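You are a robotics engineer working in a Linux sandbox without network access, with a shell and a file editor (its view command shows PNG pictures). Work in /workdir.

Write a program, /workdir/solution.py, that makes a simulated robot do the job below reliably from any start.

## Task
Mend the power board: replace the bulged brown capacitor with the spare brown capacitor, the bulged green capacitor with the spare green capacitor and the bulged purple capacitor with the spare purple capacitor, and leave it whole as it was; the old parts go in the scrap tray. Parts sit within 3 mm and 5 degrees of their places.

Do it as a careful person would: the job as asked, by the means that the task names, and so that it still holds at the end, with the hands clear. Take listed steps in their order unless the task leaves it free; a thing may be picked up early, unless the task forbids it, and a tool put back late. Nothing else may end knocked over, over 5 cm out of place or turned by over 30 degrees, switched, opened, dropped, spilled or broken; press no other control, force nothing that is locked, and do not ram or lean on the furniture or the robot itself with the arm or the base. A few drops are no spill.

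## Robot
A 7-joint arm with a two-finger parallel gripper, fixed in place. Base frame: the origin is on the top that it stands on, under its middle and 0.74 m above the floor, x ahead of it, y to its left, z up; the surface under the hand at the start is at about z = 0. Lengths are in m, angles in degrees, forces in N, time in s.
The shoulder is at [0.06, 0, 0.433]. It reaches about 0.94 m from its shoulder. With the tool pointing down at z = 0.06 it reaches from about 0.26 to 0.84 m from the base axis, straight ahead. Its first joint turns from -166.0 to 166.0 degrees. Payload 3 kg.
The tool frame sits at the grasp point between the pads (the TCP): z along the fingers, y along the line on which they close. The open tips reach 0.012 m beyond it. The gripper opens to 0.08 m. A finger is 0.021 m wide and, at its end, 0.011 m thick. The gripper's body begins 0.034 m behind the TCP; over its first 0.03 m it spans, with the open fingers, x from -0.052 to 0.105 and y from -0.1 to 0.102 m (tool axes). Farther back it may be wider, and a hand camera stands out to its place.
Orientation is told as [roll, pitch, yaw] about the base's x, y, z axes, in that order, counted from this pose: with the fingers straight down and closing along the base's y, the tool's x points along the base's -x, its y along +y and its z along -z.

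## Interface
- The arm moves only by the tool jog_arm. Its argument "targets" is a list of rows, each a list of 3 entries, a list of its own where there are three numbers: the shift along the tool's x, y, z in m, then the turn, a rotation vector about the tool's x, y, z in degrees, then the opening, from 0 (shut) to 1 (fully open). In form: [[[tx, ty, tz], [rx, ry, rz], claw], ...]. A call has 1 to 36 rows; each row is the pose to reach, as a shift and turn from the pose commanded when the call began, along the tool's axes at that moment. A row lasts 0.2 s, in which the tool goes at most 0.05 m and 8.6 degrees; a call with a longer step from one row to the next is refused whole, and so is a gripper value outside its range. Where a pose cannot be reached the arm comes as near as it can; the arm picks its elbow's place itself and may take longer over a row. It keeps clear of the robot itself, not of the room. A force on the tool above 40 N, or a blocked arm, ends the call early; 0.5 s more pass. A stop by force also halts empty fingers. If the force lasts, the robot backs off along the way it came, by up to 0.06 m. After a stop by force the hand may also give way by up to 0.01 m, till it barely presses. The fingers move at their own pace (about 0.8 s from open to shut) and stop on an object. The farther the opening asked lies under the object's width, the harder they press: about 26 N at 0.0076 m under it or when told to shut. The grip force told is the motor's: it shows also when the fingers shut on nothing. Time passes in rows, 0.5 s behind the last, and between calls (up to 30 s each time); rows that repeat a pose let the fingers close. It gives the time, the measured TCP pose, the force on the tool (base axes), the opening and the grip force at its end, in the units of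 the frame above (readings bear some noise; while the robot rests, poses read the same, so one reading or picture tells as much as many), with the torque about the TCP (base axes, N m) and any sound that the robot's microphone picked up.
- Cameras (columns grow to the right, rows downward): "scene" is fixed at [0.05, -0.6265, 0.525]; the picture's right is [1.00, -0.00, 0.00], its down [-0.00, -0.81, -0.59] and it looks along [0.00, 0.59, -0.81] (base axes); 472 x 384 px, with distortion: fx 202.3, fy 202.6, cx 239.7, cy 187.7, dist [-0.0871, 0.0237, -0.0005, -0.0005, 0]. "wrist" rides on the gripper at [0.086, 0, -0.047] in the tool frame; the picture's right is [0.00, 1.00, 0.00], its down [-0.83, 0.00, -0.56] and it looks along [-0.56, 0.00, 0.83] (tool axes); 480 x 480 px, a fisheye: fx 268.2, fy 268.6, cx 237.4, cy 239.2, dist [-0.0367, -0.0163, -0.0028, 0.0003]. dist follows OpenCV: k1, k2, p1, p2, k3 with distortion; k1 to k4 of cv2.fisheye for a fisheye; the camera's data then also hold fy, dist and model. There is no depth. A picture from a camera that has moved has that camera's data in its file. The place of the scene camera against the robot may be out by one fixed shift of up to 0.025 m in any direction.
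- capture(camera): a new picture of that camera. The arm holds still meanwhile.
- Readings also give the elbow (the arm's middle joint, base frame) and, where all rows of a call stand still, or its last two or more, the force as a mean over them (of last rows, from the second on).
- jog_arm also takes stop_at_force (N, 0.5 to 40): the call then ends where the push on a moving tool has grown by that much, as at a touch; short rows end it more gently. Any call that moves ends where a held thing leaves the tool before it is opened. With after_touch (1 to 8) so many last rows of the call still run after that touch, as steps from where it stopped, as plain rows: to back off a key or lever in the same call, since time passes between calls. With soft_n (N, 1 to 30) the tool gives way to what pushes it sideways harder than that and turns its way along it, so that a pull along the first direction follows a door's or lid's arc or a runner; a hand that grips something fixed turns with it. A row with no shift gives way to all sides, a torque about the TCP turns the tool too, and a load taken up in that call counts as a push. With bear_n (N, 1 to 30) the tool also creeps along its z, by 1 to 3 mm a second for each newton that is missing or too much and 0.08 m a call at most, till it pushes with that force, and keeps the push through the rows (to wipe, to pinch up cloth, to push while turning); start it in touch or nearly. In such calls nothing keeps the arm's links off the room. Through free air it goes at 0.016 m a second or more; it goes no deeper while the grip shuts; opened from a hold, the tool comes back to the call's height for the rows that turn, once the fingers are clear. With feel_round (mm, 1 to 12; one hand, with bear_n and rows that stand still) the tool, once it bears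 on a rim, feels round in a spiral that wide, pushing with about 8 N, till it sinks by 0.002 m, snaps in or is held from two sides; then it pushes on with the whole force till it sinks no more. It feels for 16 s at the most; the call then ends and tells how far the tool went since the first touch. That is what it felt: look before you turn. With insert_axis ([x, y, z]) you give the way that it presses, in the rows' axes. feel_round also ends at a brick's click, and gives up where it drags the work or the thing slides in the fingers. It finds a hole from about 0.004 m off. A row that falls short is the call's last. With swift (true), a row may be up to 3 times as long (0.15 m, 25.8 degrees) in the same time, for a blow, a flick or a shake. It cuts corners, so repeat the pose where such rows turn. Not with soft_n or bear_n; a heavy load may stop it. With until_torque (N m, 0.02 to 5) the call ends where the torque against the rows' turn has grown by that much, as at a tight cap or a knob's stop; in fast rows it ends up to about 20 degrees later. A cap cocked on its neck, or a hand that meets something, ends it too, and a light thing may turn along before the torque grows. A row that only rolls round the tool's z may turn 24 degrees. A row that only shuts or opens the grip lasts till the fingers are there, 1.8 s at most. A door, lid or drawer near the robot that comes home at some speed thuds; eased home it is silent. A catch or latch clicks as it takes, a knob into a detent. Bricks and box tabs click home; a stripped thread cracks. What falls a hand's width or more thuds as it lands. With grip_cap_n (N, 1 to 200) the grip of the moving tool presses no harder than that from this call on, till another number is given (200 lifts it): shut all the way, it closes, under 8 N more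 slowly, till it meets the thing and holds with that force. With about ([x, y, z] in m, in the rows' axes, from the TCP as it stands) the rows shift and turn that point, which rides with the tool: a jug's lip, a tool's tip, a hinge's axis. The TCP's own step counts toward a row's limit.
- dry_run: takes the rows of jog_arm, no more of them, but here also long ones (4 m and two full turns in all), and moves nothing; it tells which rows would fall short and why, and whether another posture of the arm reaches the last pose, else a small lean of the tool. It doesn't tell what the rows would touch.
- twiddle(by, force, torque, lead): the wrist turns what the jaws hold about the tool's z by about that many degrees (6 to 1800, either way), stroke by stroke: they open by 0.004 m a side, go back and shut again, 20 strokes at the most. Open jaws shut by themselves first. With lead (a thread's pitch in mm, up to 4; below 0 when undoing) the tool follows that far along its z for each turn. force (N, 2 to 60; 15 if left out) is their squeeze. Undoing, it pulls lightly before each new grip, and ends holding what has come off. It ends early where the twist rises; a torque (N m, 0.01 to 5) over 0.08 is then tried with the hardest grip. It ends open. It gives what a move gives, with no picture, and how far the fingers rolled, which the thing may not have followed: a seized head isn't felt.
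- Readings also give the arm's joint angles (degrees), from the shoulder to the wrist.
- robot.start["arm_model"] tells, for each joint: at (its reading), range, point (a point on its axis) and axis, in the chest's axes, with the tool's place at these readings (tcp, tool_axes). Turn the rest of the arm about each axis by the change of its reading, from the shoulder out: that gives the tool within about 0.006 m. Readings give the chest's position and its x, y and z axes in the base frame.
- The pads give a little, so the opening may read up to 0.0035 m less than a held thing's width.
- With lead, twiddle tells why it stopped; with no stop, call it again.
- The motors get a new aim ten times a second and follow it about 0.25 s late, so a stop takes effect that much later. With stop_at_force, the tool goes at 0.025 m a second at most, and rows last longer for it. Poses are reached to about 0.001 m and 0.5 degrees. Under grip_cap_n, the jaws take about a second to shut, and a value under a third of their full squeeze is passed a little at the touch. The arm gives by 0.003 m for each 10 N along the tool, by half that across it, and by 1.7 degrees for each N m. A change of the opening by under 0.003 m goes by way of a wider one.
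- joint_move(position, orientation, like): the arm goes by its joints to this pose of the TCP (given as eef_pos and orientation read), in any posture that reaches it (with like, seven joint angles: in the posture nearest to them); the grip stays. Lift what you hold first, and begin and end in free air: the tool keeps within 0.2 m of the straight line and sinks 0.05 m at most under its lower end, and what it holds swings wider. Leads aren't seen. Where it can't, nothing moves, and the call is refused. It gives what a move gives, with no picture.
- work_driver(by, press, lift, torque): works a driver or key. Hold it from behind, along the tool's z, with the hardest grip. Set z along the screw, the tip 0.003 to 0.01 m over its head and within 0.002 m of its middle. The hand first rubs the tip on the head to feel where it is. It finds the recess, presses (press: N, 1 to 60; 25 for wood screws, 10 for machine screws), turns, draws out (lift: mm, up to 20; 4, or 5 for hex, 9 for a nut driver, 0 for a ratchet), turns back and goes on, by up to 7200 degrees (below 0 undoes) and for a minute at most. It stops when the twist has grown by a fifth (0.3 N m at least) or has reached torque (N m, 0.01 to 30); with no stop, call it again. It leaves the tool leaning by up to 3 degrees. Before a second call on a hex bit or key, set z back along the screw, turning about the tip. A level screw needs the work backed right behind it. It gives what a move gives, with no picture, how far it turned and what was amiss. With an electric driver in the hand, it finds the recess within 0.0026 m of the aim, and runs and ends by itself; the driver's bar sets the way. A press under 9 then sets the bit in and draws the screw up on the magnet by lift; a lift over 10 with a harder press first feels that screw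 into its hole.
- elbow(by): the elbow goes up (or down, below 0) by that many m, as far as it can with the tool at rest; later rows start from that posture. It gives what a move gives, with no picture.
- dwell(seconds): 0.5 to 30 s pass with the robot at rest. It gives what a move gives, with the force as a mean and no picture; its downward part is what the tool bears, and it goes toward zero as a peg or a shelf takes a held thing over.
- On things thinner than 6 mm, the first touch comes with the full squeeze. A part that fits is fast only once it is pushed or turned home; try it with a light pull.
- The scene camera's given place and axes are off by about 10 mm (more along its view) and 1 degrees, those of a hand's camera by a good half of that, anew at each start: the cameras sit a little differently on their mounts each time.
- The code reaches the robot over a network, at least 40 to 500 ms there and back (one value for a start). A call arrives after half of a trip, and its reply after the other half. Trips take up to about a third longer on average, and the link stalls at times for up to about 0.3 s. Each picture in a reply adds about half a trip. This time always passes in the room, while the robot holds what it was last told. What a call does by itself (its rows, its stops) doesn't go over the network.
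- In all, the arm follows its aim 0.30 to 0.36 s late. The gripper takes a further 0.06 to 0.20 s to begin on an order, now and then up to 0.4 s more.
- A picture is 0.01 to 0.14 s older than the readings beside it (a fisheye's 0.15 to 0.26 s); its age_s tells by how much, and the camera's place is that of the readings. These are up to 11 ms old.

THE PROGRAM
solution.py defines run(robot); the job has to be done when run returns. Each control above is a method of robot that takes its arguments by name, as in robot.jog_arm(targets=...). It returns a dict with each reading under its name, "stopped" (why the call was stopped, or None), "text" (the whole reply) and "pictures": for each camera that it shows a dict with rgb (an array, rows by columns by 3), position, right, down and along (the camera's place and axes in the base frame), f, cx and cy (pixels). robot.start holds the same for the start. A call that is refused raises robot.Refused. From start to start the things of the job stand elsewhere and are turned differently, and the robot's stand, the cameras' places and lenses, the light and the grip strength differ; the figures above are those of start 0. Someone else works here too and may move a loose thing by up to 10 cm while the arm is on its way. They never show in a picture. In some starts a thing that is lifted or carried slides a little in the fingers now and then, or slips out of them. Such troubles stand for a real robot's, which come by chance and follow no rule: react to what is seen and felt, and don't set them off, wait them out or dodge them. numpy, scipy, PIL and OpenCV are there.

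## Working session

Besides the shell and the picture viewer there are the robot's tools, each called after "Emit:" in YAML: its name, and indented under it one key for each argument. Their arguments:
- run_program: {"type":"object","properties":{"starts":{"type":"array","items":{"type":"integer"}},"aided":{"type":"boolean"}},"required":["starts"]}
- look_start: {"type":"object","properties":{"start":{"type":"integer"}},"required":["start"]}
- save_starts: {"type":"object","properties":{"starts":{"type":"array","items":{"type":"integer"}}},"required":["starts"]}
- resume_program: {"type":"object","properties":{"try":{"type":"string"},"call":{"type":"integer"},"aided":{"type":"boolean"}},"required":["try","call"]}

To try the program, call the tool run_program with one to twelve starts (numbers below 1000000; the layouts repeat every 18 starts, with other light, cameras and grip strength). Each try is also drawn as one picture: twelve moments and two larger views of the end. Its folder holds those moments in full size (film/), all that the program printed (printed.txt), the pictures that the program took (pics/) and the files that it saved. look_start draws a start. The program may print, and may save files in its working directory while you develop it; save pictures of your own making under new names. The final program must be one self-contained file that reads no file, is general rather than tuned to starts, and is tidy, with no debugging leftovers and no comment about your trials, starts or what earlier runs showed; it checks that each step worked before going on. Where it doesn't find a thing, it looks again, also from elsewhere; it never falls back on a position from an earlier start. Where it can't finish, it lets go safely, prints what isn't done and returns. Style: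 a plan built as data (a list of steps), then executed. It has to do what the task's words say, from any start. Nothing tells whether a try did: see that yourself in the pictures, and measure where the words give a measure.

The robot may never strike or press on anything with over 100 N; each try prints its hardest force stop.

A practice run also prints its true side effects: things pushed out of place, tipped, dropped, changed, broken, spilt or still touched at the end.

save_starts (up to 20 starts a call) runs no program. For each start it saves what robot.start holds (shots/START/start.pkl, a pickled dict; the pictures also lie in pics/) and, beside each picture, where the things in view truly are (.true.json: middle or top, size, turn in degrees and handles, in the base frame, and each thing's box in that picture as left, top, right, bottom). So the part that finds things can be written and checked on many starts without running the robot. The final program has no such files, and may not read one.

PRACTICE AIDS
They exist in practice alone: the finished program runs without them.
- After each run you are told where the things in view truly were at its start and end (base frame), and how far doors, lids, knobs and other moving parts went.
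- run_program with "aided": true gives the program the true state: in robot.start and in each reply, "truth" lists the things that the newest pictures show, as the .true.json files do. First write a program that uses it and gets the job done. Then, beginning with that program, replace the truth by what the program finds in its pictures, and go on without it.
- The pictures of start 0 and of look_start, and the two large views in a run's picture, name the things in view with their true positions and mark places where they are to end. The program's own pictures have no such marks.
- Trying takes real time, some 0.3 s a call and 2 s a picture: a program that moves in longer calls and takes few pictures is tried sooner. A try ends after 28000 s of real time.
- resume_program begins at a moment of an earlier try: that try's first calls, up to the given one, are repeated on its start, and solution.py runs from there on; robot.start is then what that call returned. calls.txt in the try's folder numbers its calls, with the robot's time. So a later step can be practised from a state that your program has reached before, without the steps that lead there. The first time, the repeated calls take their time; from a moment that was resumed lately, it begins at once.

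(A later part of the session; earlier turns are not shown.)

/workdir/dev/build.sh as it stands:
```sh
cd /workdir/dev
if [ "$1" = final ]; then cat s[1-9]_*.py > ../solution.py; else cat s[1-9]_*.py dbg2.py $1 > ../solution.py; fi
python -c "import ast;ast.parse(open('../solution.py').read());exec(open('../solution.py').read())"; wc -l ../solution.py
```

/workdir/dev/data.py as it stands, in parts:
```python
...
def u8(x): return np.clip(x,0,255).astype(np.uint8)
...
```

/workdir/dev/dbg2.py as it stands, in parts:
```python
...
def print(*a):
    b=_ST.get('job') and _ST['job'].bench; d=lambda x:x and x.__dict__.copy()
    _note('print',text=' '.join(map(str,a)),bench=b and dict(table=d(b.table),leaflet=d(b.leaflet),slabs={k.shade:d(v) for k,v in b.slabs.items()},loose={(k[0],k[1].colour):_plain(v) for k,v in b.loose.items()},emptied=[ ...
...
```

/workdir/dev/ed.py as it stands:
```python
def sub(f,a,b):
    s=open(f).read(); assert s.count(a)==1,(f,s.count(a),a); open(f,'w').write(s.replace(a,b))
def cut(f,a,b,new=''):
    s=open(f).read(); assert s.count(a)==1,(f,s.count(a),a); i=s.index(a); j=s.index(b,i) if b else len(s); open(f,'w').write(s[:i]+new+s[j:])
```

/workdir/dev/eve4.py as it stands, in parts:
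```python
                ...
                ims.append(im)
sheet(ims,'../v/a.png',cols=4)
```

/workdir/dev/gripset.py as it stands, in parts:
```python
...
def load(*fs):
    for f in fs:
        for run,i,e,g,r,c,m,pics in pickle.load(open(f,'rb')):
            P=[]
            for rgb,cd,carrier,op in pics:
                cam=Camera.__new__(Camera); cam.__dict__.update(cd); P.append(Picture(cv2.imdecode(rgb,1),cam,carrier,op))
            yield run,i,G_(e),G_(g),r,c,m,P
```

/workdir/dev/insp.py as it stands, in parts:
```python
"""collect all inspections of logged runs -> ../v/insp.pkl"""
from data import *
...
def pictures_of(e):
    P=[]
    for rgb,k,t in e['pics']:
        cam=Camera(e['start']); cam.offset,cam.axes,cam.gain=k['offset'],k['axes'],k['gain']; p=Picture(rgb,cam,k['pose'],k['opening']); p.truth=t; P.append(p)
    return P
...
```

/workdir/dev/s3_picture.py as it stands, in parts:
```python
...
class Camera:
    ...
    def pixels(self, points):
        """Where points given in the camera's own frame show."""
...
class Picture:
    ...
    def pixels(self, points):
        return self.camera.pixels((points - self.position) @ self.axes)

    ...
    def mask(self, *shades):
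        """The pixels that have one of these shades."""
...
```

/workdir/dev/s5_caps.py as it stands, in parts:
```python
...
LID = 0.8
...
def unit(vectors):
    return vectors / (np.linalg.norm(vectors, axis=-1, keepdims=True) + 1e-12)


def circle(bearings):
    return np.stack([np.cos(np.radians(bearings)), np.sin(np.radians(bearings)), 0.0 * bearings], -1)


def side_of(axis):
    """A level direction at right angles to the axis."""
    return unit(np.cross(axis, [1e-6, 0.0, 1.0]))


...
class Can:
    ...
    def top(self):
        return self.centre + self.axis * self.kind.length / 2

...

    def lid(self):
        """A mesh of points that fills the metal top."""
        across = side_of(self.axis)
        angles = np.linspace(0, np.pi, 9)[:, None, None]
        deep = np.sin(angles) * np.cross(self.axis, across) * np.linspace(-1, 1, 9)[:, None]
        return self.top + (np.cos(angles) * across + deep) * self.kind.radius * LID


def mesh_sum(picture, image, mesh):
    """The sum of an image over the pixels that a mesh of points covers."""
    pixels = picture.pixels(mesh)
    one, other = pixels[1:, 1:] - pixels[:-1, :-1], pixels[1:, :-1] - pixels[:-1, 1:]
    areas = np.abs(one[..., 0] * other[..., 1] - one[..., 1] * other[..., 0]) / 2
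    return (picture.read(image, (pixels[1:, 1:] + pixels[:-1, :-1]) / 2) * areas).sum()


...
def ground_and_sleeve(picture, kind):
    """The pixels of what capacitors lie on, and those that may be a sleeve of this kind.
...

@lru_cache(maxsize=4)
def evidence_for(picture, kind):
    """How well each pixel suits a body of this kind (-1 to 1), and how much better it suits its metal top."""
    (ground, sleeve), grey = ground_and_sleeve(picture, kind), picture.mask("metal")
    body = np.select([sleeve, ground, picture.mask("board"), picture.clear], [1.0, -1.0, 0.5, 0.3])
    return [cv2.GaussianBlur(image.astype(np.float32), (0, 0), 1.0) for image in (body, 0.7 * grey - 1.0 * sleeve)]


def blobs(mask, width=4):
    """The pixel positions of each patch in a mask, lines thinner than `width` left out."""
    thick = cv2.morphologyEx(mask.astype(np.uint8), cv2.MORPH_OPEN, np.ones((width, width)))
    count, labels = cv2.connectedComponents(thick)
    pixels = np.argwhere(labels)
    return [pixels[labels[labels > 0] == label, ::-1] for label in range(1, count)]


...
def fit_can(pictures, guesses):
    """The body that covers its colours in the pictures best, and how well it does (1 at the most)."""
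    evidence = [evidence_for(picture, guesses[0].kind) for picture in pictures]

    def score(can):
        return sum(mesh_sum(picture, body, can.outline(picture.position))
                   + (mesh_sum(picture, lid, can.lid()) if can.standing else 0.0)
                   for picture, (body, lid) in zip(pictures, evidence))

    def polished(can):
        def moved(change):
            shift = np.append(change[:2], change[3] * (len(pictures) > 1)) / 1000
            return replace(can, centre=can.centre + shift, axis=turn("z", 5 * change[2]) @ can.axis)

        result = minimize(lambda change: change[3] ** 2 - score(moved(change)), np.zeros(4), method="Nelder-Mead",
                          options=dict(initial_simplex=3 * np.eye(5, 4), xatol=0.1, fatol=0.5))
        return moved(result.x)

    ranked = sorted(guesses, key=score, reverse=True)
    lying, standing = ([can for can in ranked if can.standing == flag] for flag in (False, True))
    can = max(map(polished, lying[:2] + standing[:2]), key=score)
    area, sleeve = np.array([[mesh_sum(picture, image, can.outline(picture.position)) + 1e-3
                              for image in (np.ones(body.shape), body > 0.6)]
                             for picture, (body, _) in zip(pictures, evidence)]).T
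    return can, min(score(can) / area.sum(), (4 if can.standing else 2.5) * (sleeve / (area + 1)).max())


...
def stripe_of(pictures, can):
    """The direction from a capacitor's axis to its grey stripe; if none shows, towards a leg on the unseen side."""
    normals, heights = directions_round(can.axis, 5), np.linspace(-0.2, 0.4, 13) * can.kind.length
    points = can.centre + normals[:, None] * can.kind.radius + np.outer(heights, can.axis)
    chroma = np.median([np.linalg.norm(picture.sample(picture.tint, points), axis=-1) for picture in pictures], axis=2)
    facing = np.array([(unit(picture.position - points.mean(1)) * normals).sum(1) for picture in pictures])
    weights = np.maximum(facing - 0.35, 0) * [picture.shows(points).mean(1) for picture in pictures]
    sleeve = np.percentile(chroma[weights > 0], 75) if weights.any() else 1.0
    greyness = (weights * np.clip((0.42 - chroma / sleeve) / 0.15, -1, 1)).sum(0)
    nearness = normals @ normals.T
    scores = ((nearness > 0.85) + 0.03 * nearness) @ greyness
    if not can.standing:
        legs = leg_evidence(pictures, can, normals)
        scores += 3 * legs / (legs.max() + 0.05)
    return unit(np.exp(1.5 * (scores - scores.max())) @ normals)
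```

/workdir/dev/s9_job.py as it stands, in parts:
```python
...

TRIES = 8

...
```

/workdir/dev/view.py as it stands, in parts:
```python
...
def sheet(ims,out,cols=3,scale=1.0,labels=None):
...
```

```bash
cd /workdir/dev && cp ../v/evins.pkl ../v/evins_old.pkl && mkdir -p ../v/bak055 && cp s[1-9]_*.py ../v/bak055/ && python - <<'EOF'
from ed import *
f='s5_caps.py'
cut(f,'    def lid(self):','def mesh_sum','''    def end(self, camera):
        """A mesh of points that fills a metal top at the end that faces a camera's place."""
        across, outward = side_of(self.axis), self.axis * np.sign(self.axis @ (camera - self.centre))
        angles = np.linspace(0, np.pi, 9)[:, None, None]
        deep = np.sin(angles) * np.cross(self.axis, across) * np.linspace(-1, 1, 9)[:, None]
        return self.centre + outward * self.kind.length / 2 + (np.cos(angles) * across + deep) * self.kind.radius * LID


''')
cut(f,'@lru_cache(maxsize=4)','def blobs','''@lru_cache(maxsize=4)
def evidence_for(picture, kind):
    """How well each pixel suits a body of this kind (-1 to 1), and how much better it suits a metal top.

    That is grey if it faces up; if it faces sideways, it mirrors the ground."""
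    (ground, sleeve), grey = ground_and_sleeve(picture, kind), picture.mask("metal")
    body = np.select([sleeve, ground, picture.mask("board"), picture.clear], [1.0, -1.0, 0.5, 0.3])
    body, lid = (cv2.GaussianBlur(image.astype(np.float32), (0, 0), 1.0) for image in (body, 0.7 * grey - 1.0 * sleeve))
    return body, lid, np.maximum(0.3 - body, 0)


''')
sub(f,'''                   + (mesh_sum(picture, lid, can.lid()) if can.standing else 0.0)
                   for picture, (body, lid) in zip(pictures, evidence))''','''                   + max(mesh_sum(picture, lid if can.standing else mirror, can.end(picture.position)), 0.0)
                   for picture, (body, lid, mirror) in zip(pictures, evidence))''')
sub(f,"for picture, (body, _) in zip(pictures, evidence)]).T","for picture, (body, *_) in zip(pictures, evidence)]).T")
sub(f,'''    return unit(np.exp(1.5 * (scores - scores.max())) @ normals)
''','''    return unit(np.exp(1.5 * (scores - scores.max())) @ normals)


''')
EOF
grep -n "\.lid()" *.py | head; awk 'length>120{print FILENAME": "FNR}' s[1-9]_*.py; python evins.py | head -6 | cut -c1-200; python - <<'EOF'
import pickle,numpy as np
A,B=(pickle.load(open(f'/workdir/v/{f}.pkl','rb')) for f in ('evins_old','evins'))
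for a,b in zip(A,B):
    if len(a[5])!=len(b[5]): print('len',a,b); continue
    for x,y in zip(a[5],b[5]):
        if (x[0]>0.3)!=(y[0]>0.3) or (y[0]>0.3 and np.abs(x[3]-y[3]).max()>3): print(a[:5],x,y)
EOF
```

```text
eve3.py:15:                if can.standing: s+=mesh_sum(p,lid,can.lid())
eve3.py:17:                if abs(d)>k.length/2: s+=max(mesh_sum(p,end,replace(can,axis=can.axis*np.sign(d)).lid()),0)
eve3.py:18:            elif can.standing: s+=max(mesh_sum(p,lid,can.lid()),0)
eve3.py:20:                if d>k.length/2: s+=mesh_sum(p,end,can.lid())
eve3.py:21:            elif abs(d)>k.length/2: s+=mesh_sum(p,end,replace(can,axis=can.axis*np.sign(d)).lid())
eve4.py:8:            body,lid=evidence_for(p,k); print('  true',mesh_sum(p,body,can.outline(p.position)),mesh_sum(p,lid,can.lid()),mesh_sum(p,np.maximum(0.3-body,0),can.lid()),'area',mesh_sum(p,body*0+1,can.outline(p.position)),'fit',mesh_sum(p,body,fit.outline(p.position)))
bulged brown 71 true [0.49 0.5  0.53 0.54 0.55 0.55 0.55 0.56] median 0.85 err 2.2 not first 0 false [0.89 0.89 0.89 0.88 0.88 0.88 0.87 0.82]
bulged green 56 true [0.   0.16 0.47 0.5  0.52 0.56 0.57 0.57] median 0.76 err 1.7 not first 3 false [0.86 0.84 0.8  0.8  0.79 0.78 0.78 0.75]
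bulged purple 59 true [0.59 0.6  0.66 0.68 0.74 0.76 0.77 0.77] median 0.82 err 1.9 not first 0 false [0.87 0.86 0.85 0.84 0.83 0.83 0.83 0.83]
spare brown 92 true [0.54 0.57 0.58 0.58 0.59 0.6  0.6  0.64] median 0.81 err 2.8 not first 0 false [0.87 0.87 0.86 0.85 0.84 0.84 0.83 0.82]
spare green 76 true [0.52 0.53 0.55 0.56 0.61 0.62 0.62 0.62] median 0.84 err 2.6 not first 0 false [0.9  0.87 0.83 0.83 0.82 0.81 0.8  0.8 ]
spare purple 99 true [0.34 0.45 0.55 0.67 0.7  0.76 0.78 0.79] median 0.84 err 2.7 not first 4 false [0.88 0.88 0.88 0.88 0.86 0.82 0.82 0.81]
('032_start4', 277, 'bulged', 'green', True) (0.18, 3.9, 2, array([535.,  86.,  16.])) (0.5, 4.2, 2, array([534.,  86.,  12.]))
('040_start17', 143, 'bulged', 'purple', True) (0.49, 8.4, 2, array([ 406., -430.,   17.])) (-0.05, 30.5, 2, array([ 382., -424.,   17.]))
('042_start101', 181, 'bulged', 'brown', False) (0.51, 1000.0, 2, array([697.,  47.,   9.])) (0.56, 1000.0, 2, array([693.,  45.,   9.]))
('042_start404', 458, 'bulged', 'purple', True) (0.84, 2.4, 2, array([532.,  69.,  11.])) (-0.36, 31.2, 2, array([515.,  45.,   5.]))
('044_start15', 251, 'spare', 'brown', False) (-0.5, 1000.0, 2, array([648.,  20.,   3.])) (0.82, 1000.0, 2, array([599.,  35.,  14.]))
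('044_start15', 325, 'spare', 'brown', False) (0.74, 1000.0, 2, array([596.,  39.,  11.])) (0.68, 1000.0, 2, array([604.,  30.,  18.]))
('044_start15', 325, 'spare', 'brown', False) (0.77, 1000.0, 2, array([595.,  40.,   9.])) (0.68, 1000.0, 2, array([604.,  30.,  18.]))
('044_start2', 248, 'spare', 'brown', False) (0.36, 1000.0, 2, array([328., -46.,  38.])) (0.45, 1000.0, 2, array([324., -34.,  42.]))
('045_start10', 182, 'spare', 'purple', True) (0.3, 3.1, 2, array([585., -37.,   7.])) (0.33, 3.1, 2, array([585., -37.,   7.]))
('046_start1011', 514, 'bulged', 'purple', False) (0.77, 1000.0, 2, array([ 376., -313.,   10.])) (0.73, 1000.0, 2, array([ 374., -311.,   14.]))
('046_start1013', 292, 'spare', 'brown', False) (0.17, 1000.0, 2, array([563., 128.,  10.])) (0.33, 1000.0, 2, array([618., 155.,  10.]))
('046_start1013', 327, 'spare', 'brown', False) (0.26, 1000.0, 2, array([618., 160.,  14.])) (0.32, 1000.0, 2, array([618., 155.,  10.]))
('046_start1013', 397, 'spare', 'brown', False) (0.16, 1000.0, 2, array([581., 126.,   9.])) (0.36, 1000.0, 2, array([617., 156.,  10.]))
('046_start1013', 469, 'spare', 'brown', False) (0.16, 1000.0, 2, array([578., 126.,   9.])) (0.32, 1000.0, 2, array([618., 155.,  10.]))
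('046_start1014', 131, 'bulged', 'brown', False) (0.47, 1000.0, 2, array([560., 147.,  15.])) (0.89, 1000.0, 2, array([564., 150.,  13.]))Traceback (most recent call last):
  File "/workdir/dev/evins.py", line 28, in <module>
    if r[4] and max([o[0] for o in r[5] if o[1]<7],default=0)<0.45 or any(o[1]>=7 and o[0]>0.28 for o in r[5]): print(r)
                                                                                                                ~~~~~^^^
BrokenPipeError: [Errno 32] Broken pipe
```

```bash
cd /workdir/dev && cat > eve5.py <<'EOF'
from insp import *
E=pickle.load(open('../v/insp.pkl','rb')); B=pickle.load(open('../v/evins.pkl','rb')); ims=[]
for e,b in zip(E,B):
    if (e['run'],e['i']) in [('046_start1013',292),('046_start1013',397),('044_start15',251),('046_start1014',131),('042_start404',458),('044_start2',248)]:
        print(b); P=pictures_of(e); o=max(b[5],key=lambda o:o[0])
        for p in P[:2]:
            x,y=p.pixels(o[3]/1000).astype(int); x,y=np.clip([x,y],0,479)
            im=cv2.resize(np.pad(u8(p.rgb*1.3),((60,60),(60,60),(0,0)))[y:y+120,x:x+120],None,fx=2,fy=2,interpolation=cv2.INTER_CUBIC); cv2.circle(im,(120,120),3,(0,255,0)); cv2.putText(im,f"{e['run']} {o[0]}",(3,15),0,0.5,(0,255,255),1); ims.append(im)
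sheet(ims,'../v/a.png',cols=4)
EOF
python eve5.py
```

```text
('042_start404', 458, 'bulged', 'purple', True, [(0.84, 2.4, 2, array([532.,  69.,  11.])), (0.0, 98.2, 2, array([442.,  34.,  39.])), (-0.36, 31.2, 2, array([515.,  45.,   5.])), (0.0, 46.5, 2, array([566., 104.,  13.]))])
('044_start15', 251, 'spare', 'brown', False, [(0.82, 1000.0, 2, array([599.,  35.,  14.])), (0.82, 1000.0, 2, array([599.,  35.,  14.])), (0.82, 1000.0, 2, array([599.,  35.,  14.])), (-0.11, 1000.0, 2, array([693., -49.,   3.]))])
('044_start2', 248, 'spare', 'brown', False, [(0.45, 1000.0, 2, array([324., -34.,  42.])), (0.0, 1000.0, 2, array([296.,  55.,  42.])), (0.0, 1000.0, 2, array([310.,   2.,  39.])), (-0.31, 1000.0, 2, array([188., -36.,   7.]))])
('046_start1013', 292, 'spare', 'brown', False, [(0.75, 1000.0, 2, array([604.,  14.,  29.])), (0.33, 1000.0, 2, array([618., 155.,  10.])), (0.0, 1000.0, 1, array([722.,  66.,   9.]))])
('046_start1013', 397, 'spare', 'brown', False, [(0.65, 1000.0, 2, array([604.,  14.,  28.])), (0.36, 1000.0, 2, array([617., 156.,  10.])), (-0.0, 1000.0, 1, array([723.,  65.,   9.]))])
('046_start1014', 131, 'bulged', 'brown', False, [(0.89, 1000.0, 2, array([564., 150.,  12.])), (0.08, 1000.0, 2, array([650., 123.,   8.])), (0.89, 1000.0, 2, array([564., 150.,  13.])), (0.54, 1000.0, 2, array([577.,  67.,  10.]))])
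```

View /workdir/v/a.png

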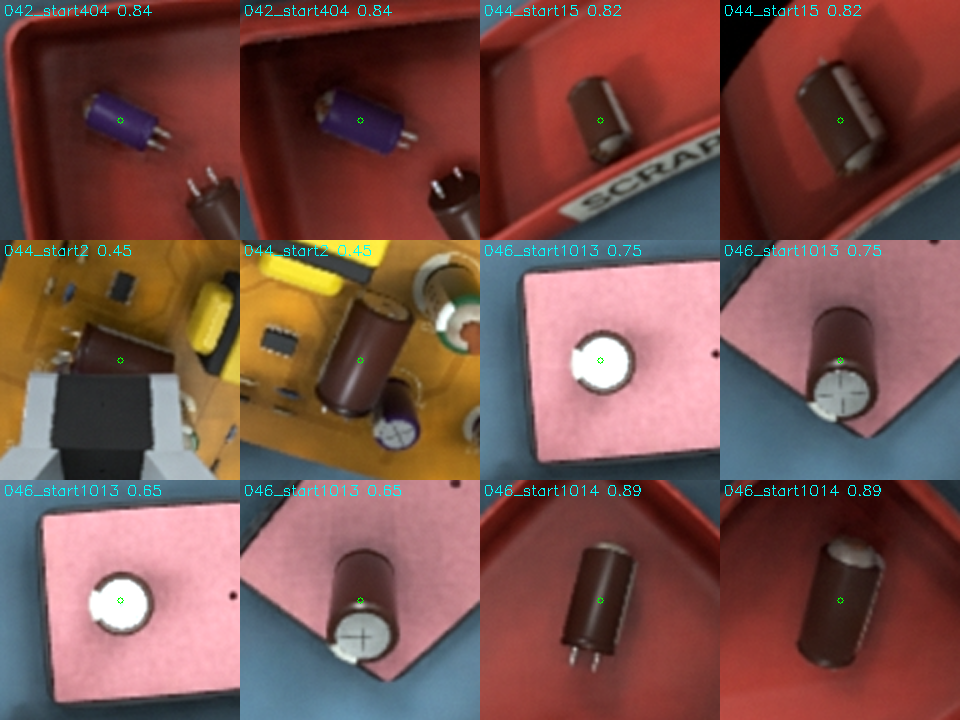

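```bash
cd /workdir/dev && sed -i 's/^TRIES = 8/TRIES = 12/' s9_job.py && sh build.sh && cat chk.py
```

```text
2073 ../solution.py
"""chk.py RUNPREFIX... : verdict and disturbances from aided logs"""
import sys,glob,pickle,numpy as np
exec(open('s1_base.py').read())
np.set_printoptions(precision=0,suppress=True)
for f in sorted((f for a in sys.argv[1:] for f in glob.glob(f'../runs/{a}*/log.pkl')),key=lambda f:(f.split('/')[2][:3],int(f.split('/')[2].split('start')[1].split('_')[0]))):
    L=pickle.load(open(f,'rb')); first={}; last={}; ev=[]; prev=None; far={}
    for i,(n,k,o) in enumerate(L):
        if not isinstance(o,dict) or not o.get('truth'): continue
        T={t['name']:t for t in o['truth'] if 'centre' in t}
        for nm,t in T.items():
            c=np.array(t['centre'])
            if 'capacitor' not in nm and nm in first: far[nm]=max(far.get(nm,0),np.linalg.norm(c-first[nm]['centre']))
            if 'capacitor' in nm and nm in last and 'eef_pos' in o and np.linalg.norm(c-last[nm]['centre'])>0.012 and np.linalg.norm(c-o['eef_pos'])>0.06 and np.linalg.norm(np.array(last[nm]['centre'])-last[nm]['eef'])>0.06: ev.append(f"{i}:{nm[:9]} moved {np.linalg.norm(c-last[nm]['centre'])*1000:.0f}")
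            first.setdefault(nm,t)
            if 'eef_pos' in o: last[nm]=dict(t,eef=np.array(o['eef_pos']))
        if 'eef_pos' in o:
            R=axes_from_angles(o['orientation']); h=[(nm,(np.array(t['centre'])-o['eef_pos'])@R) for nm,t in T.items() if 'capacitor' in nm and np.linalg.norm(np.array(t['centre'])-o['eef_pos'])<0.035]
            h=min(h,key=lambda x:np.linalg.norm(x[1])) if h and 0.009<o['opening']<0.0185 and o['grip_force']>10 else None
            if h and prev and prev[0]==h[0] and np.linalg.norm(h[1]-prev[1])>0.0022: ev.append(f"{i}:{h[0][:9]} slid {(h[1]-prev[1])*1000}")
            if prev and not h and o['opening']<0.005: ev.append(f'{i}:LOST')
            prev=h
    bad=[]; tray=last.get('scrap tray')
    for c,z in (('brown',.043),('green',.040),('purple',.038)):
        s,o0,o1=last[f'spare {c} capacitor'],first[f'bulged {c} capacitor'],last[f'bulged {c} capacitor']; b0,b1=first['dead power board'],last['dead power board']
        loc=lambda t,b:(np.array(t['centre'])-b['centre'])@turn('z',b['yaw'])
        if np.linalg.norm((loc(s,b1)-loc(o0,b0))[:2])>0.003 or abs(s['centre'][2]-z)>0.0015 or abs(wrap(s['yaw']-b1['yaw']))>3: bad.append('spare '+c)
        if (np.abs(loc(o1,tray))>[0.075,0.055,0.01]).any(): bad.append('old '+c)
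    print(f.split('/')[2],'OK' if not bad else bad,{k:round(v*1000) for k,v in far.items() if v>0.004} or '',*ev)
```

Emit:
run_program:
  starts: [4000,4001,4002,4003,4004,4005,4006,4007,4008,4009,4010,4011]
  aided: true

```text
start 4000: the program ran to its end; ended at 523 s after 469 calls; force stops 0; side effects: none; picture: runs/055_start4000/film.png
truly, at the start (base frame, m): dead power board middle [0.304, -0.046, 0.031], turned 8.0 degrees; spare brown capacitor middle [0.464, 0.087, 0.009], turned -92.0 degrees; spare green capacitor middle [0.538, -0.181, 0.008], turned -151.0 degrees; spare purple capacitor middle [0.458, -0.186, 0.006], turned 157.0 degrees; bulged brown capacitor middle [0.279, -0.085, 0.045], turned 8.0 degrees; bulged green capacitor middle [0.349, -0.038, 0.041], turned 8.0 degrees; bulged purple capacitor middle [0.388, -0.071, 0.039], turned 8.0 degrees; scrap top [0.569, 0.054, 0.004], turned -1.0 degrees; spares tray middle [0.603, -0.078, 0.007], turned 4.0 degrees; scrap tray middle [0.569, 0.054, 0.014], turned -1.0 degrees
truly, at the end (base frame, m): dead power board middle [0.304, -0.046, 0.031], turned 8.0 degrees; spare brown capacitor middle [0.279, -0.085, 0.043], turned 8.0 degrees; spare green capacitor middle [0.349, -0.038, 0.04], turned 8.0 degrees; spare purple capacitor middle [0.388, -0.071, 0.038], turned 8.0 degrees; bulged brown capacitor middle [0.578, 0.067, 0.013], turned -150.0 degrees; scrap top [0.569, 0.054, 0.004], turned -1.0 degrees; scrap tray middle [0.569, 0.054, 0.014], turned -1.0 degrees; spares tray middle [0.603, -0.078, 0.007], turned 4.0 degrees; repair leaflet middle [0.478, 0.262, 0.133], turned 8.0 degrees; orange plug middle [0.216, 0.228, 0.009], turned 0.0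 degrees; red plug middle [0.181, 0.228, 0.009], turned 0.0 degrees; purple plug middle [0.146, 0.228, 0.009], turned 0.0 degrees; pink plug middle [0.111, 0.228, 0.009], turned 0.0 degrees
12 of 12 cpu 46 MB 276 []

start 4001: the program ran to its end; ended at 545 s after 465 calls; force stops 0; side effects: none; picture: runs/055_start4001/film.png
truly, at the start (base frame, m): dead power board middle [0.297, 0.108, 0.031], turned -24.0 degrees; spare brown capacitor middle [0.459, -0.021, 0.009], turned -19.0 degrees; spare green capacitor middle [0.724, 0.064, 0.008], turned 37.0 degrees; spare purple capacitor middle [0.422, -0.048, 0.006], turned -91.0 degrees; bulged brown capacitor middle [0.255, 0.087, 0.045], turned -24.0 degrees; bulged green capacitor middle [0.34, 0.091, 0.041], turned -24.0 degrees; bulged purple capacitor middle [0.356, 0.043, 0.039], turned -24.0 degrees; scrap top [0.589, 0.175, 0.004], turned -9.0 degrees; repair leaflet middle [0.476, 0.38, 0.133], turned 5.0 degrees; orange plug middle [0.216, 0.328, 0.009], turned 0.0 degrees; scrap tray middle [0.589, 0.175, 0.014], turned -9.0 degrees; dusting brush middle [0.73, 0.383, 0.065], turned 180.0 degrees; red plug middle [0.181, 0.328, 0.009], turned 0.0 degrees; red lead middle [0.181, 0.441, 0.006]; dust blower middle [0.735, 0.313, 0.059], turned 180.0 degrees; purple plug middle [0.146, 0.328, 0.009], turned 0.0 degrees
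truly, at the end (base frame, m): dead power board middle [0.297, 0.108, 0.031], turned -24.0 degrees; spare brown capacitor middle [0.255, 0.087, 0.043], turned -24.0 degrees; spare green capacitor middle [0.34, 0.091, 0.04], turned -24.0 degrees; spare purple capacitor middle [0.356, 0.043, 0.038], turned -24.0 degrees; bulged brown capacitor middle [0.615, 0.18, 0.013], turned 123.0 degrees; scrap top [0.589, 0.175, 0.004], turned -9.0 degrees; spares tray middle [0.562, 0.012, 0.007], turned 4.0 degrees; orange plug middle [0.216, 0.328, 0.009], turned 0.0 degrees; repair leaflet middle [0.476, 0.38, 0.133], turned 5.0 degrees; scrap tray middle [0.589, 0.175, 0.014], turned -9.0 degrees; red plug middle [0.181, 0.328, 0.009], turned 0.0 degrees; purple plug middle [0.146, 0.328, 0.009], turned 0.0 degrees; pink plug middle [0.111, 0.328, 0.009], turned 0.0 degrees; white plug middle [0.076, 0.328, 0.009], turned 0.0 degrees; orange lead middle [0.216, 0.441, 0.006]; green plug middle [0.041, 0.328, 0.009], turned 0.0 degrees
12 of 12 cpu 45 MB 278 []

start 4002: the program ran to its end; ended at 543 s after 484 calls; force stops 0; side effects: none; picture: runs/055_start4002/film.png
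truly, at the start (base frame, m): dead power board middle [0.328, 0.121, 0.031], turned -22.0 degrees; spare brown capacitor middle [0.579, 0.07, 0.009], turned -22.0 degrees; spare green capacitor middle [0.619, -0.068, 0.008], turned 172.0 degrees; spare purple capacitor middle [0.391, -0.031, 0.006], turned -15.0 degrees; bulged brown capacitor middle [0.286, 0.099, 0.045], turned -22.0 degrees; bulged green capacitor middle [0.371, 0.106, 0.041], turned -22.0 degrees; bulged purple capacitor middle [0.389, 0.058, 0.039], turned -22.0 degrees; scrap top [0.599, 0.162, 0.004], turned 2.0 degrees; spares tray middle [0.555, 0.003, 0.007], turned 0.0 degrees
truly, at the end (base frame, m): dead power board middle [0.328, 0.121, 0.031], turned -22.0 degrees; spare brown capacitor middle [0.287, 0.099, 0.043], turned -22.0 degrees; spare green capacitor middle [0.371, 0.106, 0.04], turned -22.0 degrees; spare purple capacitor middle [0.389, 0.058, 0.038], turned -22.0 degrees; bulged brown capacitor middle [0.594, 0.168, 0.013], turned -60.0 degrees; bulged green capacitor middle [0.641, 0.134, 0.012], turned -150.0 degrees; scrap top [0.599, 0.162, 0.004], turned 2.0 degrees; spares tray middle [0.555, 0.003, 0.007], turned 0.0 degrees; scrap tray middle [0.599, 0.162, 0.014], turned 2.0 degrees; repair leaflet middle [0.483, 0.386, 0.133], turned 4.0 degrees; orange plug middle [0.216, 0.328, 0.009], turned 0.0 degrees; red plug middle [0.181, 0.328, 0.009], turned 0.0 degrees; purple plug middle [0.146, 0.328, 0.009], turned 0.0 degrees; pink plug middle [0.111, 0.328, 0.009], turned 0.0 degrees; orange lead middle [0.216, 0.441, 0.006]; white plug middle [0.076, 0.328, 0.009], turned 0.0 degrees
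12 of 12 cpu 44 MB 283 []

start 4003: the program ran to its end; ended at 616 s after 514 calls; force stops 0; side effects: none; picture: runs/055_start4003/film.png
truly, at the start (base frame, m): dead power board middle [0.298, 0.02, 0.031], turned -13.0 degrees; spare brown capacitor middle [0.697, -0.048, 0.009], turned -95.0 degrees; spare green capacitor middle [0.68, -0.182, 0.008], turned -118.0 degrees; spare purple capacitor middle [0.778, -0.008, 0.007], turned -16.0 degrees; bulged brown capacitor middle [0.26, -0.008, 0.045], turned -13.0 degrees; bulged green capacitor middle [0.343, 0.012, 0.041], turned -13.0 degrees; bulged purple capacitor middle [0.368, -0.033, 0.039], turned -13.0 degrees; scrap top [0.526, 0.048, 0.004], turned 13.0 degrees; spares tray middle [0.525, -0.096, 0.007], turned -2.0 degrees
truly, at the end (base frame, m): dead power board middle [0.298, 0.02, 0.031], turned -13.0 degrees; spare brown capacitor middle [0.261, -0.008, 0.043], turned -13.0 degrees; spare green capacitor middle [0.343, 0.012, 0.04], turned -13.0 degrees; spare purple capacitor middle [0.367, -0.033, 0.038], turned -13.0 degrees; bulged brown capacitor middle [0.489, 0.049, 0.013], turned -104.0 degrees; bulged green capacitor middle [0.545, 0.066, 0.012], turned 166.0 degrees; bulged purple capacitor middle [0.537, 0.039, 0.01], turned -75.0 degrees; scrap top [0.526, 0.048, 0.004], turned 13.0 degrees; scrap tray middle [0.526, 0.048, 0.014], turned 13.0 degrees; spares tray middle [0.525, -0.096, 0.007], turned -2.0 degrees; repair leaflet middle [0.472, 0.282, 0.133], turned 6.0 degrees; orange plug middle [0.216, 0.228, 0.009], turned 0.0 degrees; red plug middle [0.181, 0.228, 0.009], turned 0.0 degrees; purple plug middle [0.146, 0.228, 0.009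], turned 0.0 degrees; pink plug middle [0.111, 0.228, 0.009], turned 0.0 degrees; orange lead middle [0.216, 0.341, 0.006]
12 of 12 cpu 48 MB 284 []

start 4004: the program ran to its end; ended at 565 s after 470 calls; force stops 0; side effects: none; picture: runs/055_start4004/film.png
truly, at the start (base frame, m): dead power board middle [0.31, 0.024, 0.031], turned 34.0 degrees; spare brown capacitor middle [0.586, -0.118, 0.009], turned -59.0 degrees; spare green capacitor middle [0.531, -0.126, 0.008], turned -117.0 degrees; spare purple capacitor middle [0.709, -0.032, 0.007], turned 149.0 degrees; bulged brown capacitor middle [0.305, -0.022, 0.045], turned 34.0 degrees; bulged green capacitor middle [0.348, 0.051, 0.041], turned 34.0 degrees; bulged purple capacitor middle [0.397, 0.039, 0.039], turned 34.0 degrees; scrap top [0.569, 0.096, 0.004], turned 7.0 degrees; repair leaflet middle [0.472, 0.328, 0.133], turned -4.0 degrees; scrap tray middle [0.569, 0.096, 0.014], turned 7.0 degrees; spares tray middle [0.574, -0.041, 0.007], turned 4.0 degrees; dust blower middle [0.735, 0.263, 0.059], turned -180.0 degrees; dusting brush middle [0.73, 0.333, 0.065], turned 180.0 degrees; orange plug middle [0.216, 0.278, 0.009], turned 0.0 degrees; swab tube middle [0.805, 0.263, 0.047], turned 0.0 degrees; red plug middle [0.181, 0.278, 0.009], turned 0.0 degrees
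truly, at the end (base frame, m): dead power board middle [0.31, 0.024, 0.031], turned 33.0 degrees; spare brown capacitor middle [0.305, -0.023, 0.043], turned 33.0 degrees; spare green capacitor middle [0.348, 0.051, 0.04], turned 33.0 degrees; spare purple capacitor middle [0.397, 0.038, 0.038], turned 34.0 degrees; bulged brown capacitor middle [0.535, 0.082, 0.013], turned -59.0 degrees; bulged green capacitor middle [0.573, 0.108, 0.012], turned -150.0 degrees; scrap top [0.569, 0.096, 0.004], turned 7.0 degrees; scrap tray middle [0.569, 0.096, 0.014], turned 7.0 degrees; spares tray middle [0.574, -0.041, 0.007], turned 4.0 degrees; repair leaflet middle [0.472, 0.328, 0.133], turned -4.0 degrees; orange plug middle [0.216, 0.278, 0.009], turned 0.0 degrees; red plug middle [0.181, 0.278, 0.009], turned 0.0 degrees; purple plug middle [0.146, 0.278, 0.009], turned 0.0 degrees; pink plug middle [0.111, 0.278, 0.009], turned 0.0 degrees; orange lead middle [0.216, 0.391, 0.006]; red lead middle [0.181, 0.391, 0.006]
12 of 12 cpu 41 MB 281 []

start 4005: the program ran to its end; ended at 521 s after 445 calls; force stops 0; side effects: none; picture: runs/055_start4005/film.png
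truly, at the start (base frame, m): dead power board middle [0.3, 0.088, 0.031], turned -4.0 degrees; spare brown capacitor middle [0.506, 0.004, 0.009], turned -36.0 degrees; spare green capacitor middle [0.576, 0.041, 0.023], turned -70.0 degrees; spare purple capacitor middle [0.457, -0.017, 0.006], turned -90.0 degrees; bulged brown capacitor middle [0.267, 0.054, 0.045], turned -4.0 degrees; bulged green capacitor middle [0.346, 0.086, 0.041], turned -4.0 degrees; bulged purple capacitor middle [0.377, 0.046, 0.039], turned -4.0 degrees; scrap top [0.525, 0.175, 0.004], turned 0.0 degrees; spares tray middle [0.607, 0.006, 0.007], turned 2.0 degrees; scrap tray middle [0.525, 0.175, 0.014], turned 0.0 degrees
truly, at the end (base frame, m): dead power board middle [0.3, 0.088, 0.031], turned -4.0 degrees; spare brown capacitor middle [0.267, 0.054, 0.043], turned -4.0 degrees; spare green capacitor middle [0.346, 0.086, 0.04], turned -4.0 degrees; spare purple capacitor middle [0.378, 0.046, 0.038], turned -4.0 degrees; bulged brown capacitor middle [0.509, 0.205, 0.013], turned 120.0 degrees; bulged green capacitor middle [0.543, 0.146, 0.012], turned -90.0 degrees; bulged purple capacitor middle [0.563, 0.186, 0.01], turned -28.0 degrees; scrap top [0.525, 0.175, 0.004], turned 0.0 degrees; scrap tray middle [0.525, 0.175, 0.014], turned 0.0 degrees; repair leaflet middle [0.481, 0.37, 0.133], turned -5.0 degrees; orange plug middle [0.216, 0.328, 0.009], turned 0.0 degrees; spares tray middle [0.606, 0.007, 0.007], turned 1.0 degrees; red plug middle [0.181, 0.328, 0.009], turned 0.0 degrees; purple plug middle [0.146, 0.328, 0.009], turned 0.0 degrees; pink plug middle [0.111, 0.328, 0.009], turned 0.0 degrees; white plug middle [0.076, 0.328, 0.009], turned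 0.0 degrees
12 of 12 cpu 40 MB 279 []

start 4006: the program ran to its end; ended at 544 s after 483 calls; force stops 0; side effects: none; picture: runs/055_start4006/film.png
truly, at the start (base frame, m): dead power board middle [0.321, 0.029, 0.031], turned 22.0 degrees; spare brown capacitor middle [0.526, -0.162, 0.009], turned -85.0 degrees; spare green capacitor middle [0.69, -0.095, 0.008], turned -149.0 degrees; spare purple capacitor middle [0.771, -0.044, 0.007], turned -45.0 degrees; bulged brown capacitor middle [0.306, -0.015, 0.045], turned 22.0 degrees; bulged green capacitor middle [0.363, 0.048, 0.041], turned 22.0 degrees; bulged purple capacitor middle [0.409, 0.025, 0.039], turned 22.0 degrees; scrap top [0.598, 0.024, 0.004], turned 168.0 degrees; repair leaflet middle [0.482, 0.296, 0.133], turned -7.0 degrees; dusting brush middle [0.73, 0.283, 0.065], turned 180.0 degrees; dust blower middle [0.735, 0.213, 0.059], turned 180.0 degrees; scrap tray middle [0.598, 0.024, 0.014], turned 168.0 degrees; orange plug middle [0.216, 0.228, 0.009], turned 0.0 degrees; screen spray middle [0.8, 0.283, 0.062], turned 0.0 degrees; orange lead middle [0.216, 0.341, 0.006]; swab tube middle [0.805, 0.213, 0.047], turned 0.0 degrees
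truly, at the end (base frame, m): dead power board middle [0.321, 0.029, 0.031], turned 22.0 degrees; spare brown capacitor middle [0.306, -0.015, 0.043], turned 22.0 degrees; spare green capacitor middle [0.363, 0.048, 0.04], turned 22.0 degrees; spare purple capacitor middle [0.409, 0.025, 0.038], turned 22.0 degrees; bulged brown capacitor middle [0.615, 0.004, 0.013], turned -19.0 degrees; bulged green capacitor middle [0.573, 0.03, 0.012], turned -148.0 degrees; scrap top [0.598, 0.024, 0.004], turned 168.0 degrees; orange plug middle [0.216, 0.228, 0.009], turned 0.0 degrees; repair leaflet middle [0.482, 0.296, 0.133], turned -7.0 degrees; spares tray middle [0.555, -0.097, 0.007], turned 0.0 degrees; scrap tray middle [0.598, 0.024, 0.014], turned 168.0 degrees; red plug middle [0.181, 0.228, 0.009], turned 0.0 degrees; purple plug middle [0.146, 0.228, 0.009], turned 0.0 degrees; pink plug middle [0.111, 0.228, 0.009], turned 0.0 degrees; orange lead middle [0.216, 0.341, 0.006]; red lead middle [0.181, 0.341, 0.006]
12 of 12 cpu 43 MB 283 []

start 4007: the program ran to its end; ended at 576 s after 509 calls; force stops 0; side effects: none; picture: runs/055_start4007/film.png
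truly, at the start (base frame, m): dead power board middle [0.319, 0.103, 0.031], turned -24.0 degrees; spare brown capacitor middle [0.697, 0.046, 0.009], turned 122.0 degrees; spare green capacitor middle [0.669, -0.079, 0.008], turned 161.0 degrees; spare purple capacitor middle [0.348, -0.067, 0.006], turned 156.0 degrees; bulged brown capacitor middle [0.277, 0.082, 0.045], turned -24.0 degrees; bulged green capacitor middle [0.362, 0.087, 0.041], turned -24.0 degrees; bulged purple capacitor middle [0.378, 0.038, 0.039], turned -24.0 degrees; scrap top [0.591, 0.143, 0.004], turned -19.0 degrees; repair leaflet middle [0.471, 0.385, 0.133], turned 1.0 degrees; scrap tray middle [0.591, 0.143, 0.014], turned -19.0 degrees; dust blower middle [0.735, 0.313, 0.059], turned 180.0 degrees; dusting brush middle [0.73, 0.383, 0.065], turned 180.0 degrees; spares tray middle [0.552, -0.025, 0.007], turned -2.0 degrees; swab tube middle [0.805, 0.313, 0.047], turned 0.0 degrees; screen spray middle [0.8, 0.383, 0.062], turned 0.0 degrees
truly, at the end (base frame, m): dead power board middle [0.319, 0.103, 0.031], turned -24.0 degrees; spare brown capacitor middle [0.277, 0.082, 0.043], turned -24.0 degrees; spare green capacitor middle [0.361, 0.087, 0.04], turned -24.0 degrees; spare purple capacitor middle [0.378, 0.038, 0.038], turned -23.0 degrees; bulged brown capacitor middle [0.564, 0.144, 0.013], turned -52.0 degrees; bulged green capacitor middle [0.62, 0.173, 0.012], turned -109.0 degrees; bulged purple capacitor middle [0.623, 0.13, 0.01], turned -20.0 degrees; scrap top [0.591, 0.143, 0.004], turned -19.0 degrees; spares tray middle [0.551, -0.025, 0.007], turned -1.0 degrees; scrap tray middle [0.591, 0.143, 0.014], turned -19.0 degrees; repair leaflet middle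 [0.471, 0.385, 0.133], turned 1.0 degrees; orange plug middle [0.216, 0.328, 0.009], turned 0.0 degrees; red plug middle [0.181, 0.328, 0.009], turned 0.0 degrees; purple plug middle [0.146, 0.328, 0.009], turned 0.0 degrees; pink plug middle [0.111, 0.328, 0.009], turned 0.0 degrees; white plug middle [0.076, 0.328, 0.009], turned 0.0 degrees
12 of 12 cpu 46 MB 280 []

start 4008: the program ran to its end; ended at 763 s after 662 calls; force stops 0; side effects: none; picture: runs/055_start4008/film.png
truly, at the start (base frame, m): dead power board middle [0.276, -0.156, 0.031], turned -77.0 degrees; spare brown capacitor middle [0.419, -0.527, 0.009], turned 133.0 degrees; spare green capacitor middle [0.382, -0.328, 0.023], turned -107.0 degrees; spare purple capacitor middle [0.43, -0.353, 0.006], turned -4.0 degrees; bulged brown capacitor middle [0.234, -0.135, 0.045], turned -77.0 degrees; bulged green capacitor middle [0.289, -0.2, 0.041], turned -77.0 degrees; bulged purple capacitor middle [0.259, -0.242, 0.039], turned -77.0 degrees; scrap top [0.517, -0.274, 0.004], turned -32.0 degrees; repair leaflet middle [0.618, -0.059, 0.133], turned -53.0 degrees; orange plug middle [0.385, 0.079, 0.009], turned -45.0 degrees; red plug middle [0.36, 0.104, 0.009], turned -45.0 degrees; purple plug middle [0.335, 0.129, 0.009], turned -45.0 degrees; orange lead middle [0.465, 0.159, 0.006]; red lead middle [0.44, 0.184, 0.006]; pink plug middle [0.31, 0.153, 0.009], turned -45.0 degrees; purple lead middle [0.415, 0.209, 0.006]
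truly, at the end (base frame, m): dead power board middle [0.276, -0.156, 0.031], turned -77.0 degrees; spare brown capacitor middle [0.234, -0.135, 0.043], turned -77.0 degrees; spare green capacitor middle [0.289, -0.201, 0.04], turned -77.0 degrees; spare purple capacitor middle [0.259, -0.242, 0.038], turned -77.0 degrees; bulged brown capacitor middle [0.496, -0.269, 0.013], turned 57.0 degrees; bulged green capacitor middle [0.559, -0.301, 0.012], turned -151.0 degrees; bulged purple capacitor middle [0.531, -0.268, 0.01], turned 54.0 degrees; scrap top [0.517, -0.274, 0.004], turned -32.0 degrees; spares tray middle [0.397, -0.391, 0.007], turned -46.0 degrees; scrap tray middle [0.517, -0.274, 0.014], turned -32.0 degrees; orange plug middle [0.385, 0.079, 0.009], turned -45.0 degrees; repair leaflet middle [0.618, -0.059, 0.133], turned -53.0 degrees; red plug middle [0.36, 0.104, 0.009], turned -45.0 degrees; purple plug middle [0.335, 0.129, 0.009], turned -45.0 degrees; pink plug middle [0.31, 0.153, 0.009], turned -45.0 degrees; white plug middle [0.286, 0.178, 0.009], turned -45.0 degrees
12 of 12 cpu 58 MB 294 ['the fingers are empty', 'the bulged green capacitor has slipped out of the fingers', 'the spare green capacitor does not come out of the foam', 'the spare green capacitor does not come out of the foam', 'the fingers are empty', 'the spare green capacitor has slipped out of the fingers', 'the spare green capacitor does not come out of the foam']

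start 4009: the program ran to its end; ended at 491 s after 413 calls; force stops 0; side effects: none; picture: runs/055_start4009/film.png
truly, at the start (base frame, m): dead power board middle [0.279, 0.171, 0.031], turned 20.0 degrees; spare brown capacitor middle [0.568, 0.404, 0.009], turned -145.0 degrees; spare green capacitor middle [0.568, 0.312, 0.008], turned -129.0 degrees; spare purple capacitor middle [0.618, 0.353, 0.007], turned -176.0 degrees; bulged brown capacitor middle [0.263, 0.127, 0.045], turned 20.0 degrees; bulged green capacitor middle [0.321, 0.189, 0.041], turned 20.0 degrees; bulged purple capacitor middle [0.366, 0.165, 0.039], turned 20.0 degrees; scrap top [0.42, 0.42, 0.004], turned 46.0 degrees; spares tray middle [0.484, 0.293, 0.007], turned 55.0 degrees
truly, at the end (base frame, m): dead power board middle [0.279, 0.171, 0.031], turned 20.0 degrees; spare brown capacitor middle [0.263, 0.127, 0.043], turned 20.0 degrees; spare green capacitor middle [0.321, 0.189, 0.04], turned 20.0 degrees; spare purple capacitor middle [0.366, 0.165, 0.038], turned 20.0 degrees; bulged brown capacitor middle [0.413, 0.427, 0.013], turned -15.0 degrees; bulged purple capacitor middle [0.397, 0.375, 0.01], turned 157.0 degrees; scrap top [0.42, 0.421, 0.004], turned 46.0 degrees; spares tray middle [0.484, 0.293, 0.007], turned 55.0 degrees; scrap tray middle [0.42, 0.421, 0.014], turned 46.0 degrees; repair leaflet middle [0.172, 0.492, 0.133], turned 44.0 degrees; orange plug middle [0.027, 0.279, 0.009], turned 45.0 degrees; red plug middle [0.002, 0.254, 0.009], turned 45.0 degrees; orange lead middle [-0.053, 0.358, 0.006]; red lead middle [-0.078, 0.334, 0.006]
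12 of 12 cpu 35 MB 277 ['the spare green capacitor is no longer where it was']

start 4010: the program ran to its end; ended at 556 s after 474 calls; force stops 0; side effects: none; picture: runs/055_start4010/film.png
truly, at the start (base frame, m): dead power board middle [0.3, -0.01, 0.031], turned -3.0 degrees; spare brown capacitor middle [0.462, -0.148, 0.009], turned -51.0 degrees; spare green capacitor middle [0.474, -0.013, 0.008], turned 94.0 degrees; spare purple capacitor middle [0.538, -0.186, 0.006], turned 48.0 degrees; bulged brown capacitor middle [0.268, -0.044, 0.045], turned -3.0 degrees; bulged green capacitor middle [0.346, -0.011, 0.041], turned -3.0 degrees; bulged purple capacitor middle [0.378, -0.05, 0.039], turned -3.0 degrees; scrap top [0.598, 0.04, 0.004], turned -4.0 degrees; repair leaflet middle [0.483, 0.317, 0.133], turned 0.0 degrees; scrap tray middle [0.598, 0.04, 0.014], turned -4.0 degrees; spares tray middle [0.555, -0.097, 0.007], turned 0.0 degrees; dust blower middle [0.735, 0.213, 0.059], turned 180.0 degrees; orange plug middle [0.216, 0.228, 0.009], turned 0.0 degrees; dusting brush middle [0.73, 0.283, 0.065], turned 180.0 degrees; red plug middle [0.181, 0.228, 0.009], turned 0.0 degrees
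truly, at the end (base frame, m): dead power board middle [0.3, -0.01, 0.031], turned -3.0 degrees; spare brown capacitor middle [0.268, -0.044, 0.043], turned -3.0 degrees; spare green capacitor middle [0.346, -0.011, 0.04], turned -3.0 degrees; spare purple capacitor middle [0.378, -0.05, 0.038], turned -3.0 degrees; bulged brown capacitor middle [0.627, 0.064, 0.013], turned 31.0 degrees; scrap top [0.598, 0.04, 0.004], turned -4.0 degrees; spares tray middle [0.555, -0.097, 0.007], turned 0.0 degrees; scrap tray middle [0.598, 0.04, 0.014], turned -4.0 degrees; orange plug middle [0.216, 0.228, 0.009], turned 0.0 degrees; red plug middle [0.181, 0.228, 0.009], turned 0.0 degrees; repair leaflet middle [0.483, 0.317, 0.133], turned 0.0 degrees; purple plug middle [0.146, 0.228, 0.009], turned 0.0 degrees; pink plug middle [0.111, 0.228, 0.009], turned 0.0 degrees; orange lead middle [0.216, 0.341, 0.006]; red lead middle [0.181, 0.341, 0.006]; purple lead middle [0.146, 0.341, 0.006]
12 of 12 cpu 46 MB 279 []

start 4011: the program ran to its end; ended at 489 s after 428 calls; force stops 0; side effects: none; picture: runs/055_start4011/film.png
truly, at the start (base frame, m): dead power board middle [0.314, -0.056, 0.031], turned -25.0 degrees; spare brown capacitor middle [0.734, -0.166, 0.009], turned -108.0 degrees; spare green capacitor middle [0.709, -0.091, 0.008], turned 107.0 degrees; spare purple capacitor middle [0.691, -0.048, 0.006], turned 95.0 degrees; bulged brown capacitor middle [0.271, -0.076, 0.045], turned -25.0 degrees; bulged green capacitor middle [0.356, -0.074, 0.041], turned -25.0 degrees; bulged purple capacitor middle [0.371, -0.123, 0.039], turned -25.0 degrees; scrap top [0.604, 0.064, 0.004], turned 21.0 degrees; spares tray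 middle [0.611, -0.095, 0.007], turned 14.0 degrees; scrap tray middle [0.604, 0.064, 0.014], turned 21.0 degrees
truly, at the end (base frame, m): dead power board middle [0.314, -0.056, 0.031], turned -25.0 degrees; spare brown capacitor middle [0.271, -0.076, 0.043], turned -25.0 degrees; spare green capacitor middle [0.357, -0.074, 0.04], turned -25.0 degrees; spare purple capacitor middle [0.372, -0.123, 0.038], turned -25.0 degrees; bulged brown capacitor middle [0.578, 0.073, 0.013], turned -149.0 degrees; bulged green capacitor middle [0.614, 0.073, 0.012], turned -149.0 degrees; bulged purple capacitor middle [0.635, 0.096, 0.01], turned -26.0 degrees; scrap top [0.604, 0.064, 0.004], turned 21.0 degrees; spares tray middle [0.611, -0.095, 0.007], turned 14.0 degrees; scrap tray middle [0.604, 0.064, 0.014], turned 21.0 degrees; orange plug middle [0.216, 0.228, 0.009], turned 0.0 degrees; repair leaflet middle [0.483, 0.292, 0.133], turned -5.0 degrees; red plug middle [0.181, 0.228, 0.009], turned 0.0 degrees; purple plug middle [0.146, 0.228, 0.009], turned 0.0 degrees; pink plug middle [0.111, 0.228, 0.009], turned 0.0 degrees
12 of 12 cpu 38 MB 278 []
```

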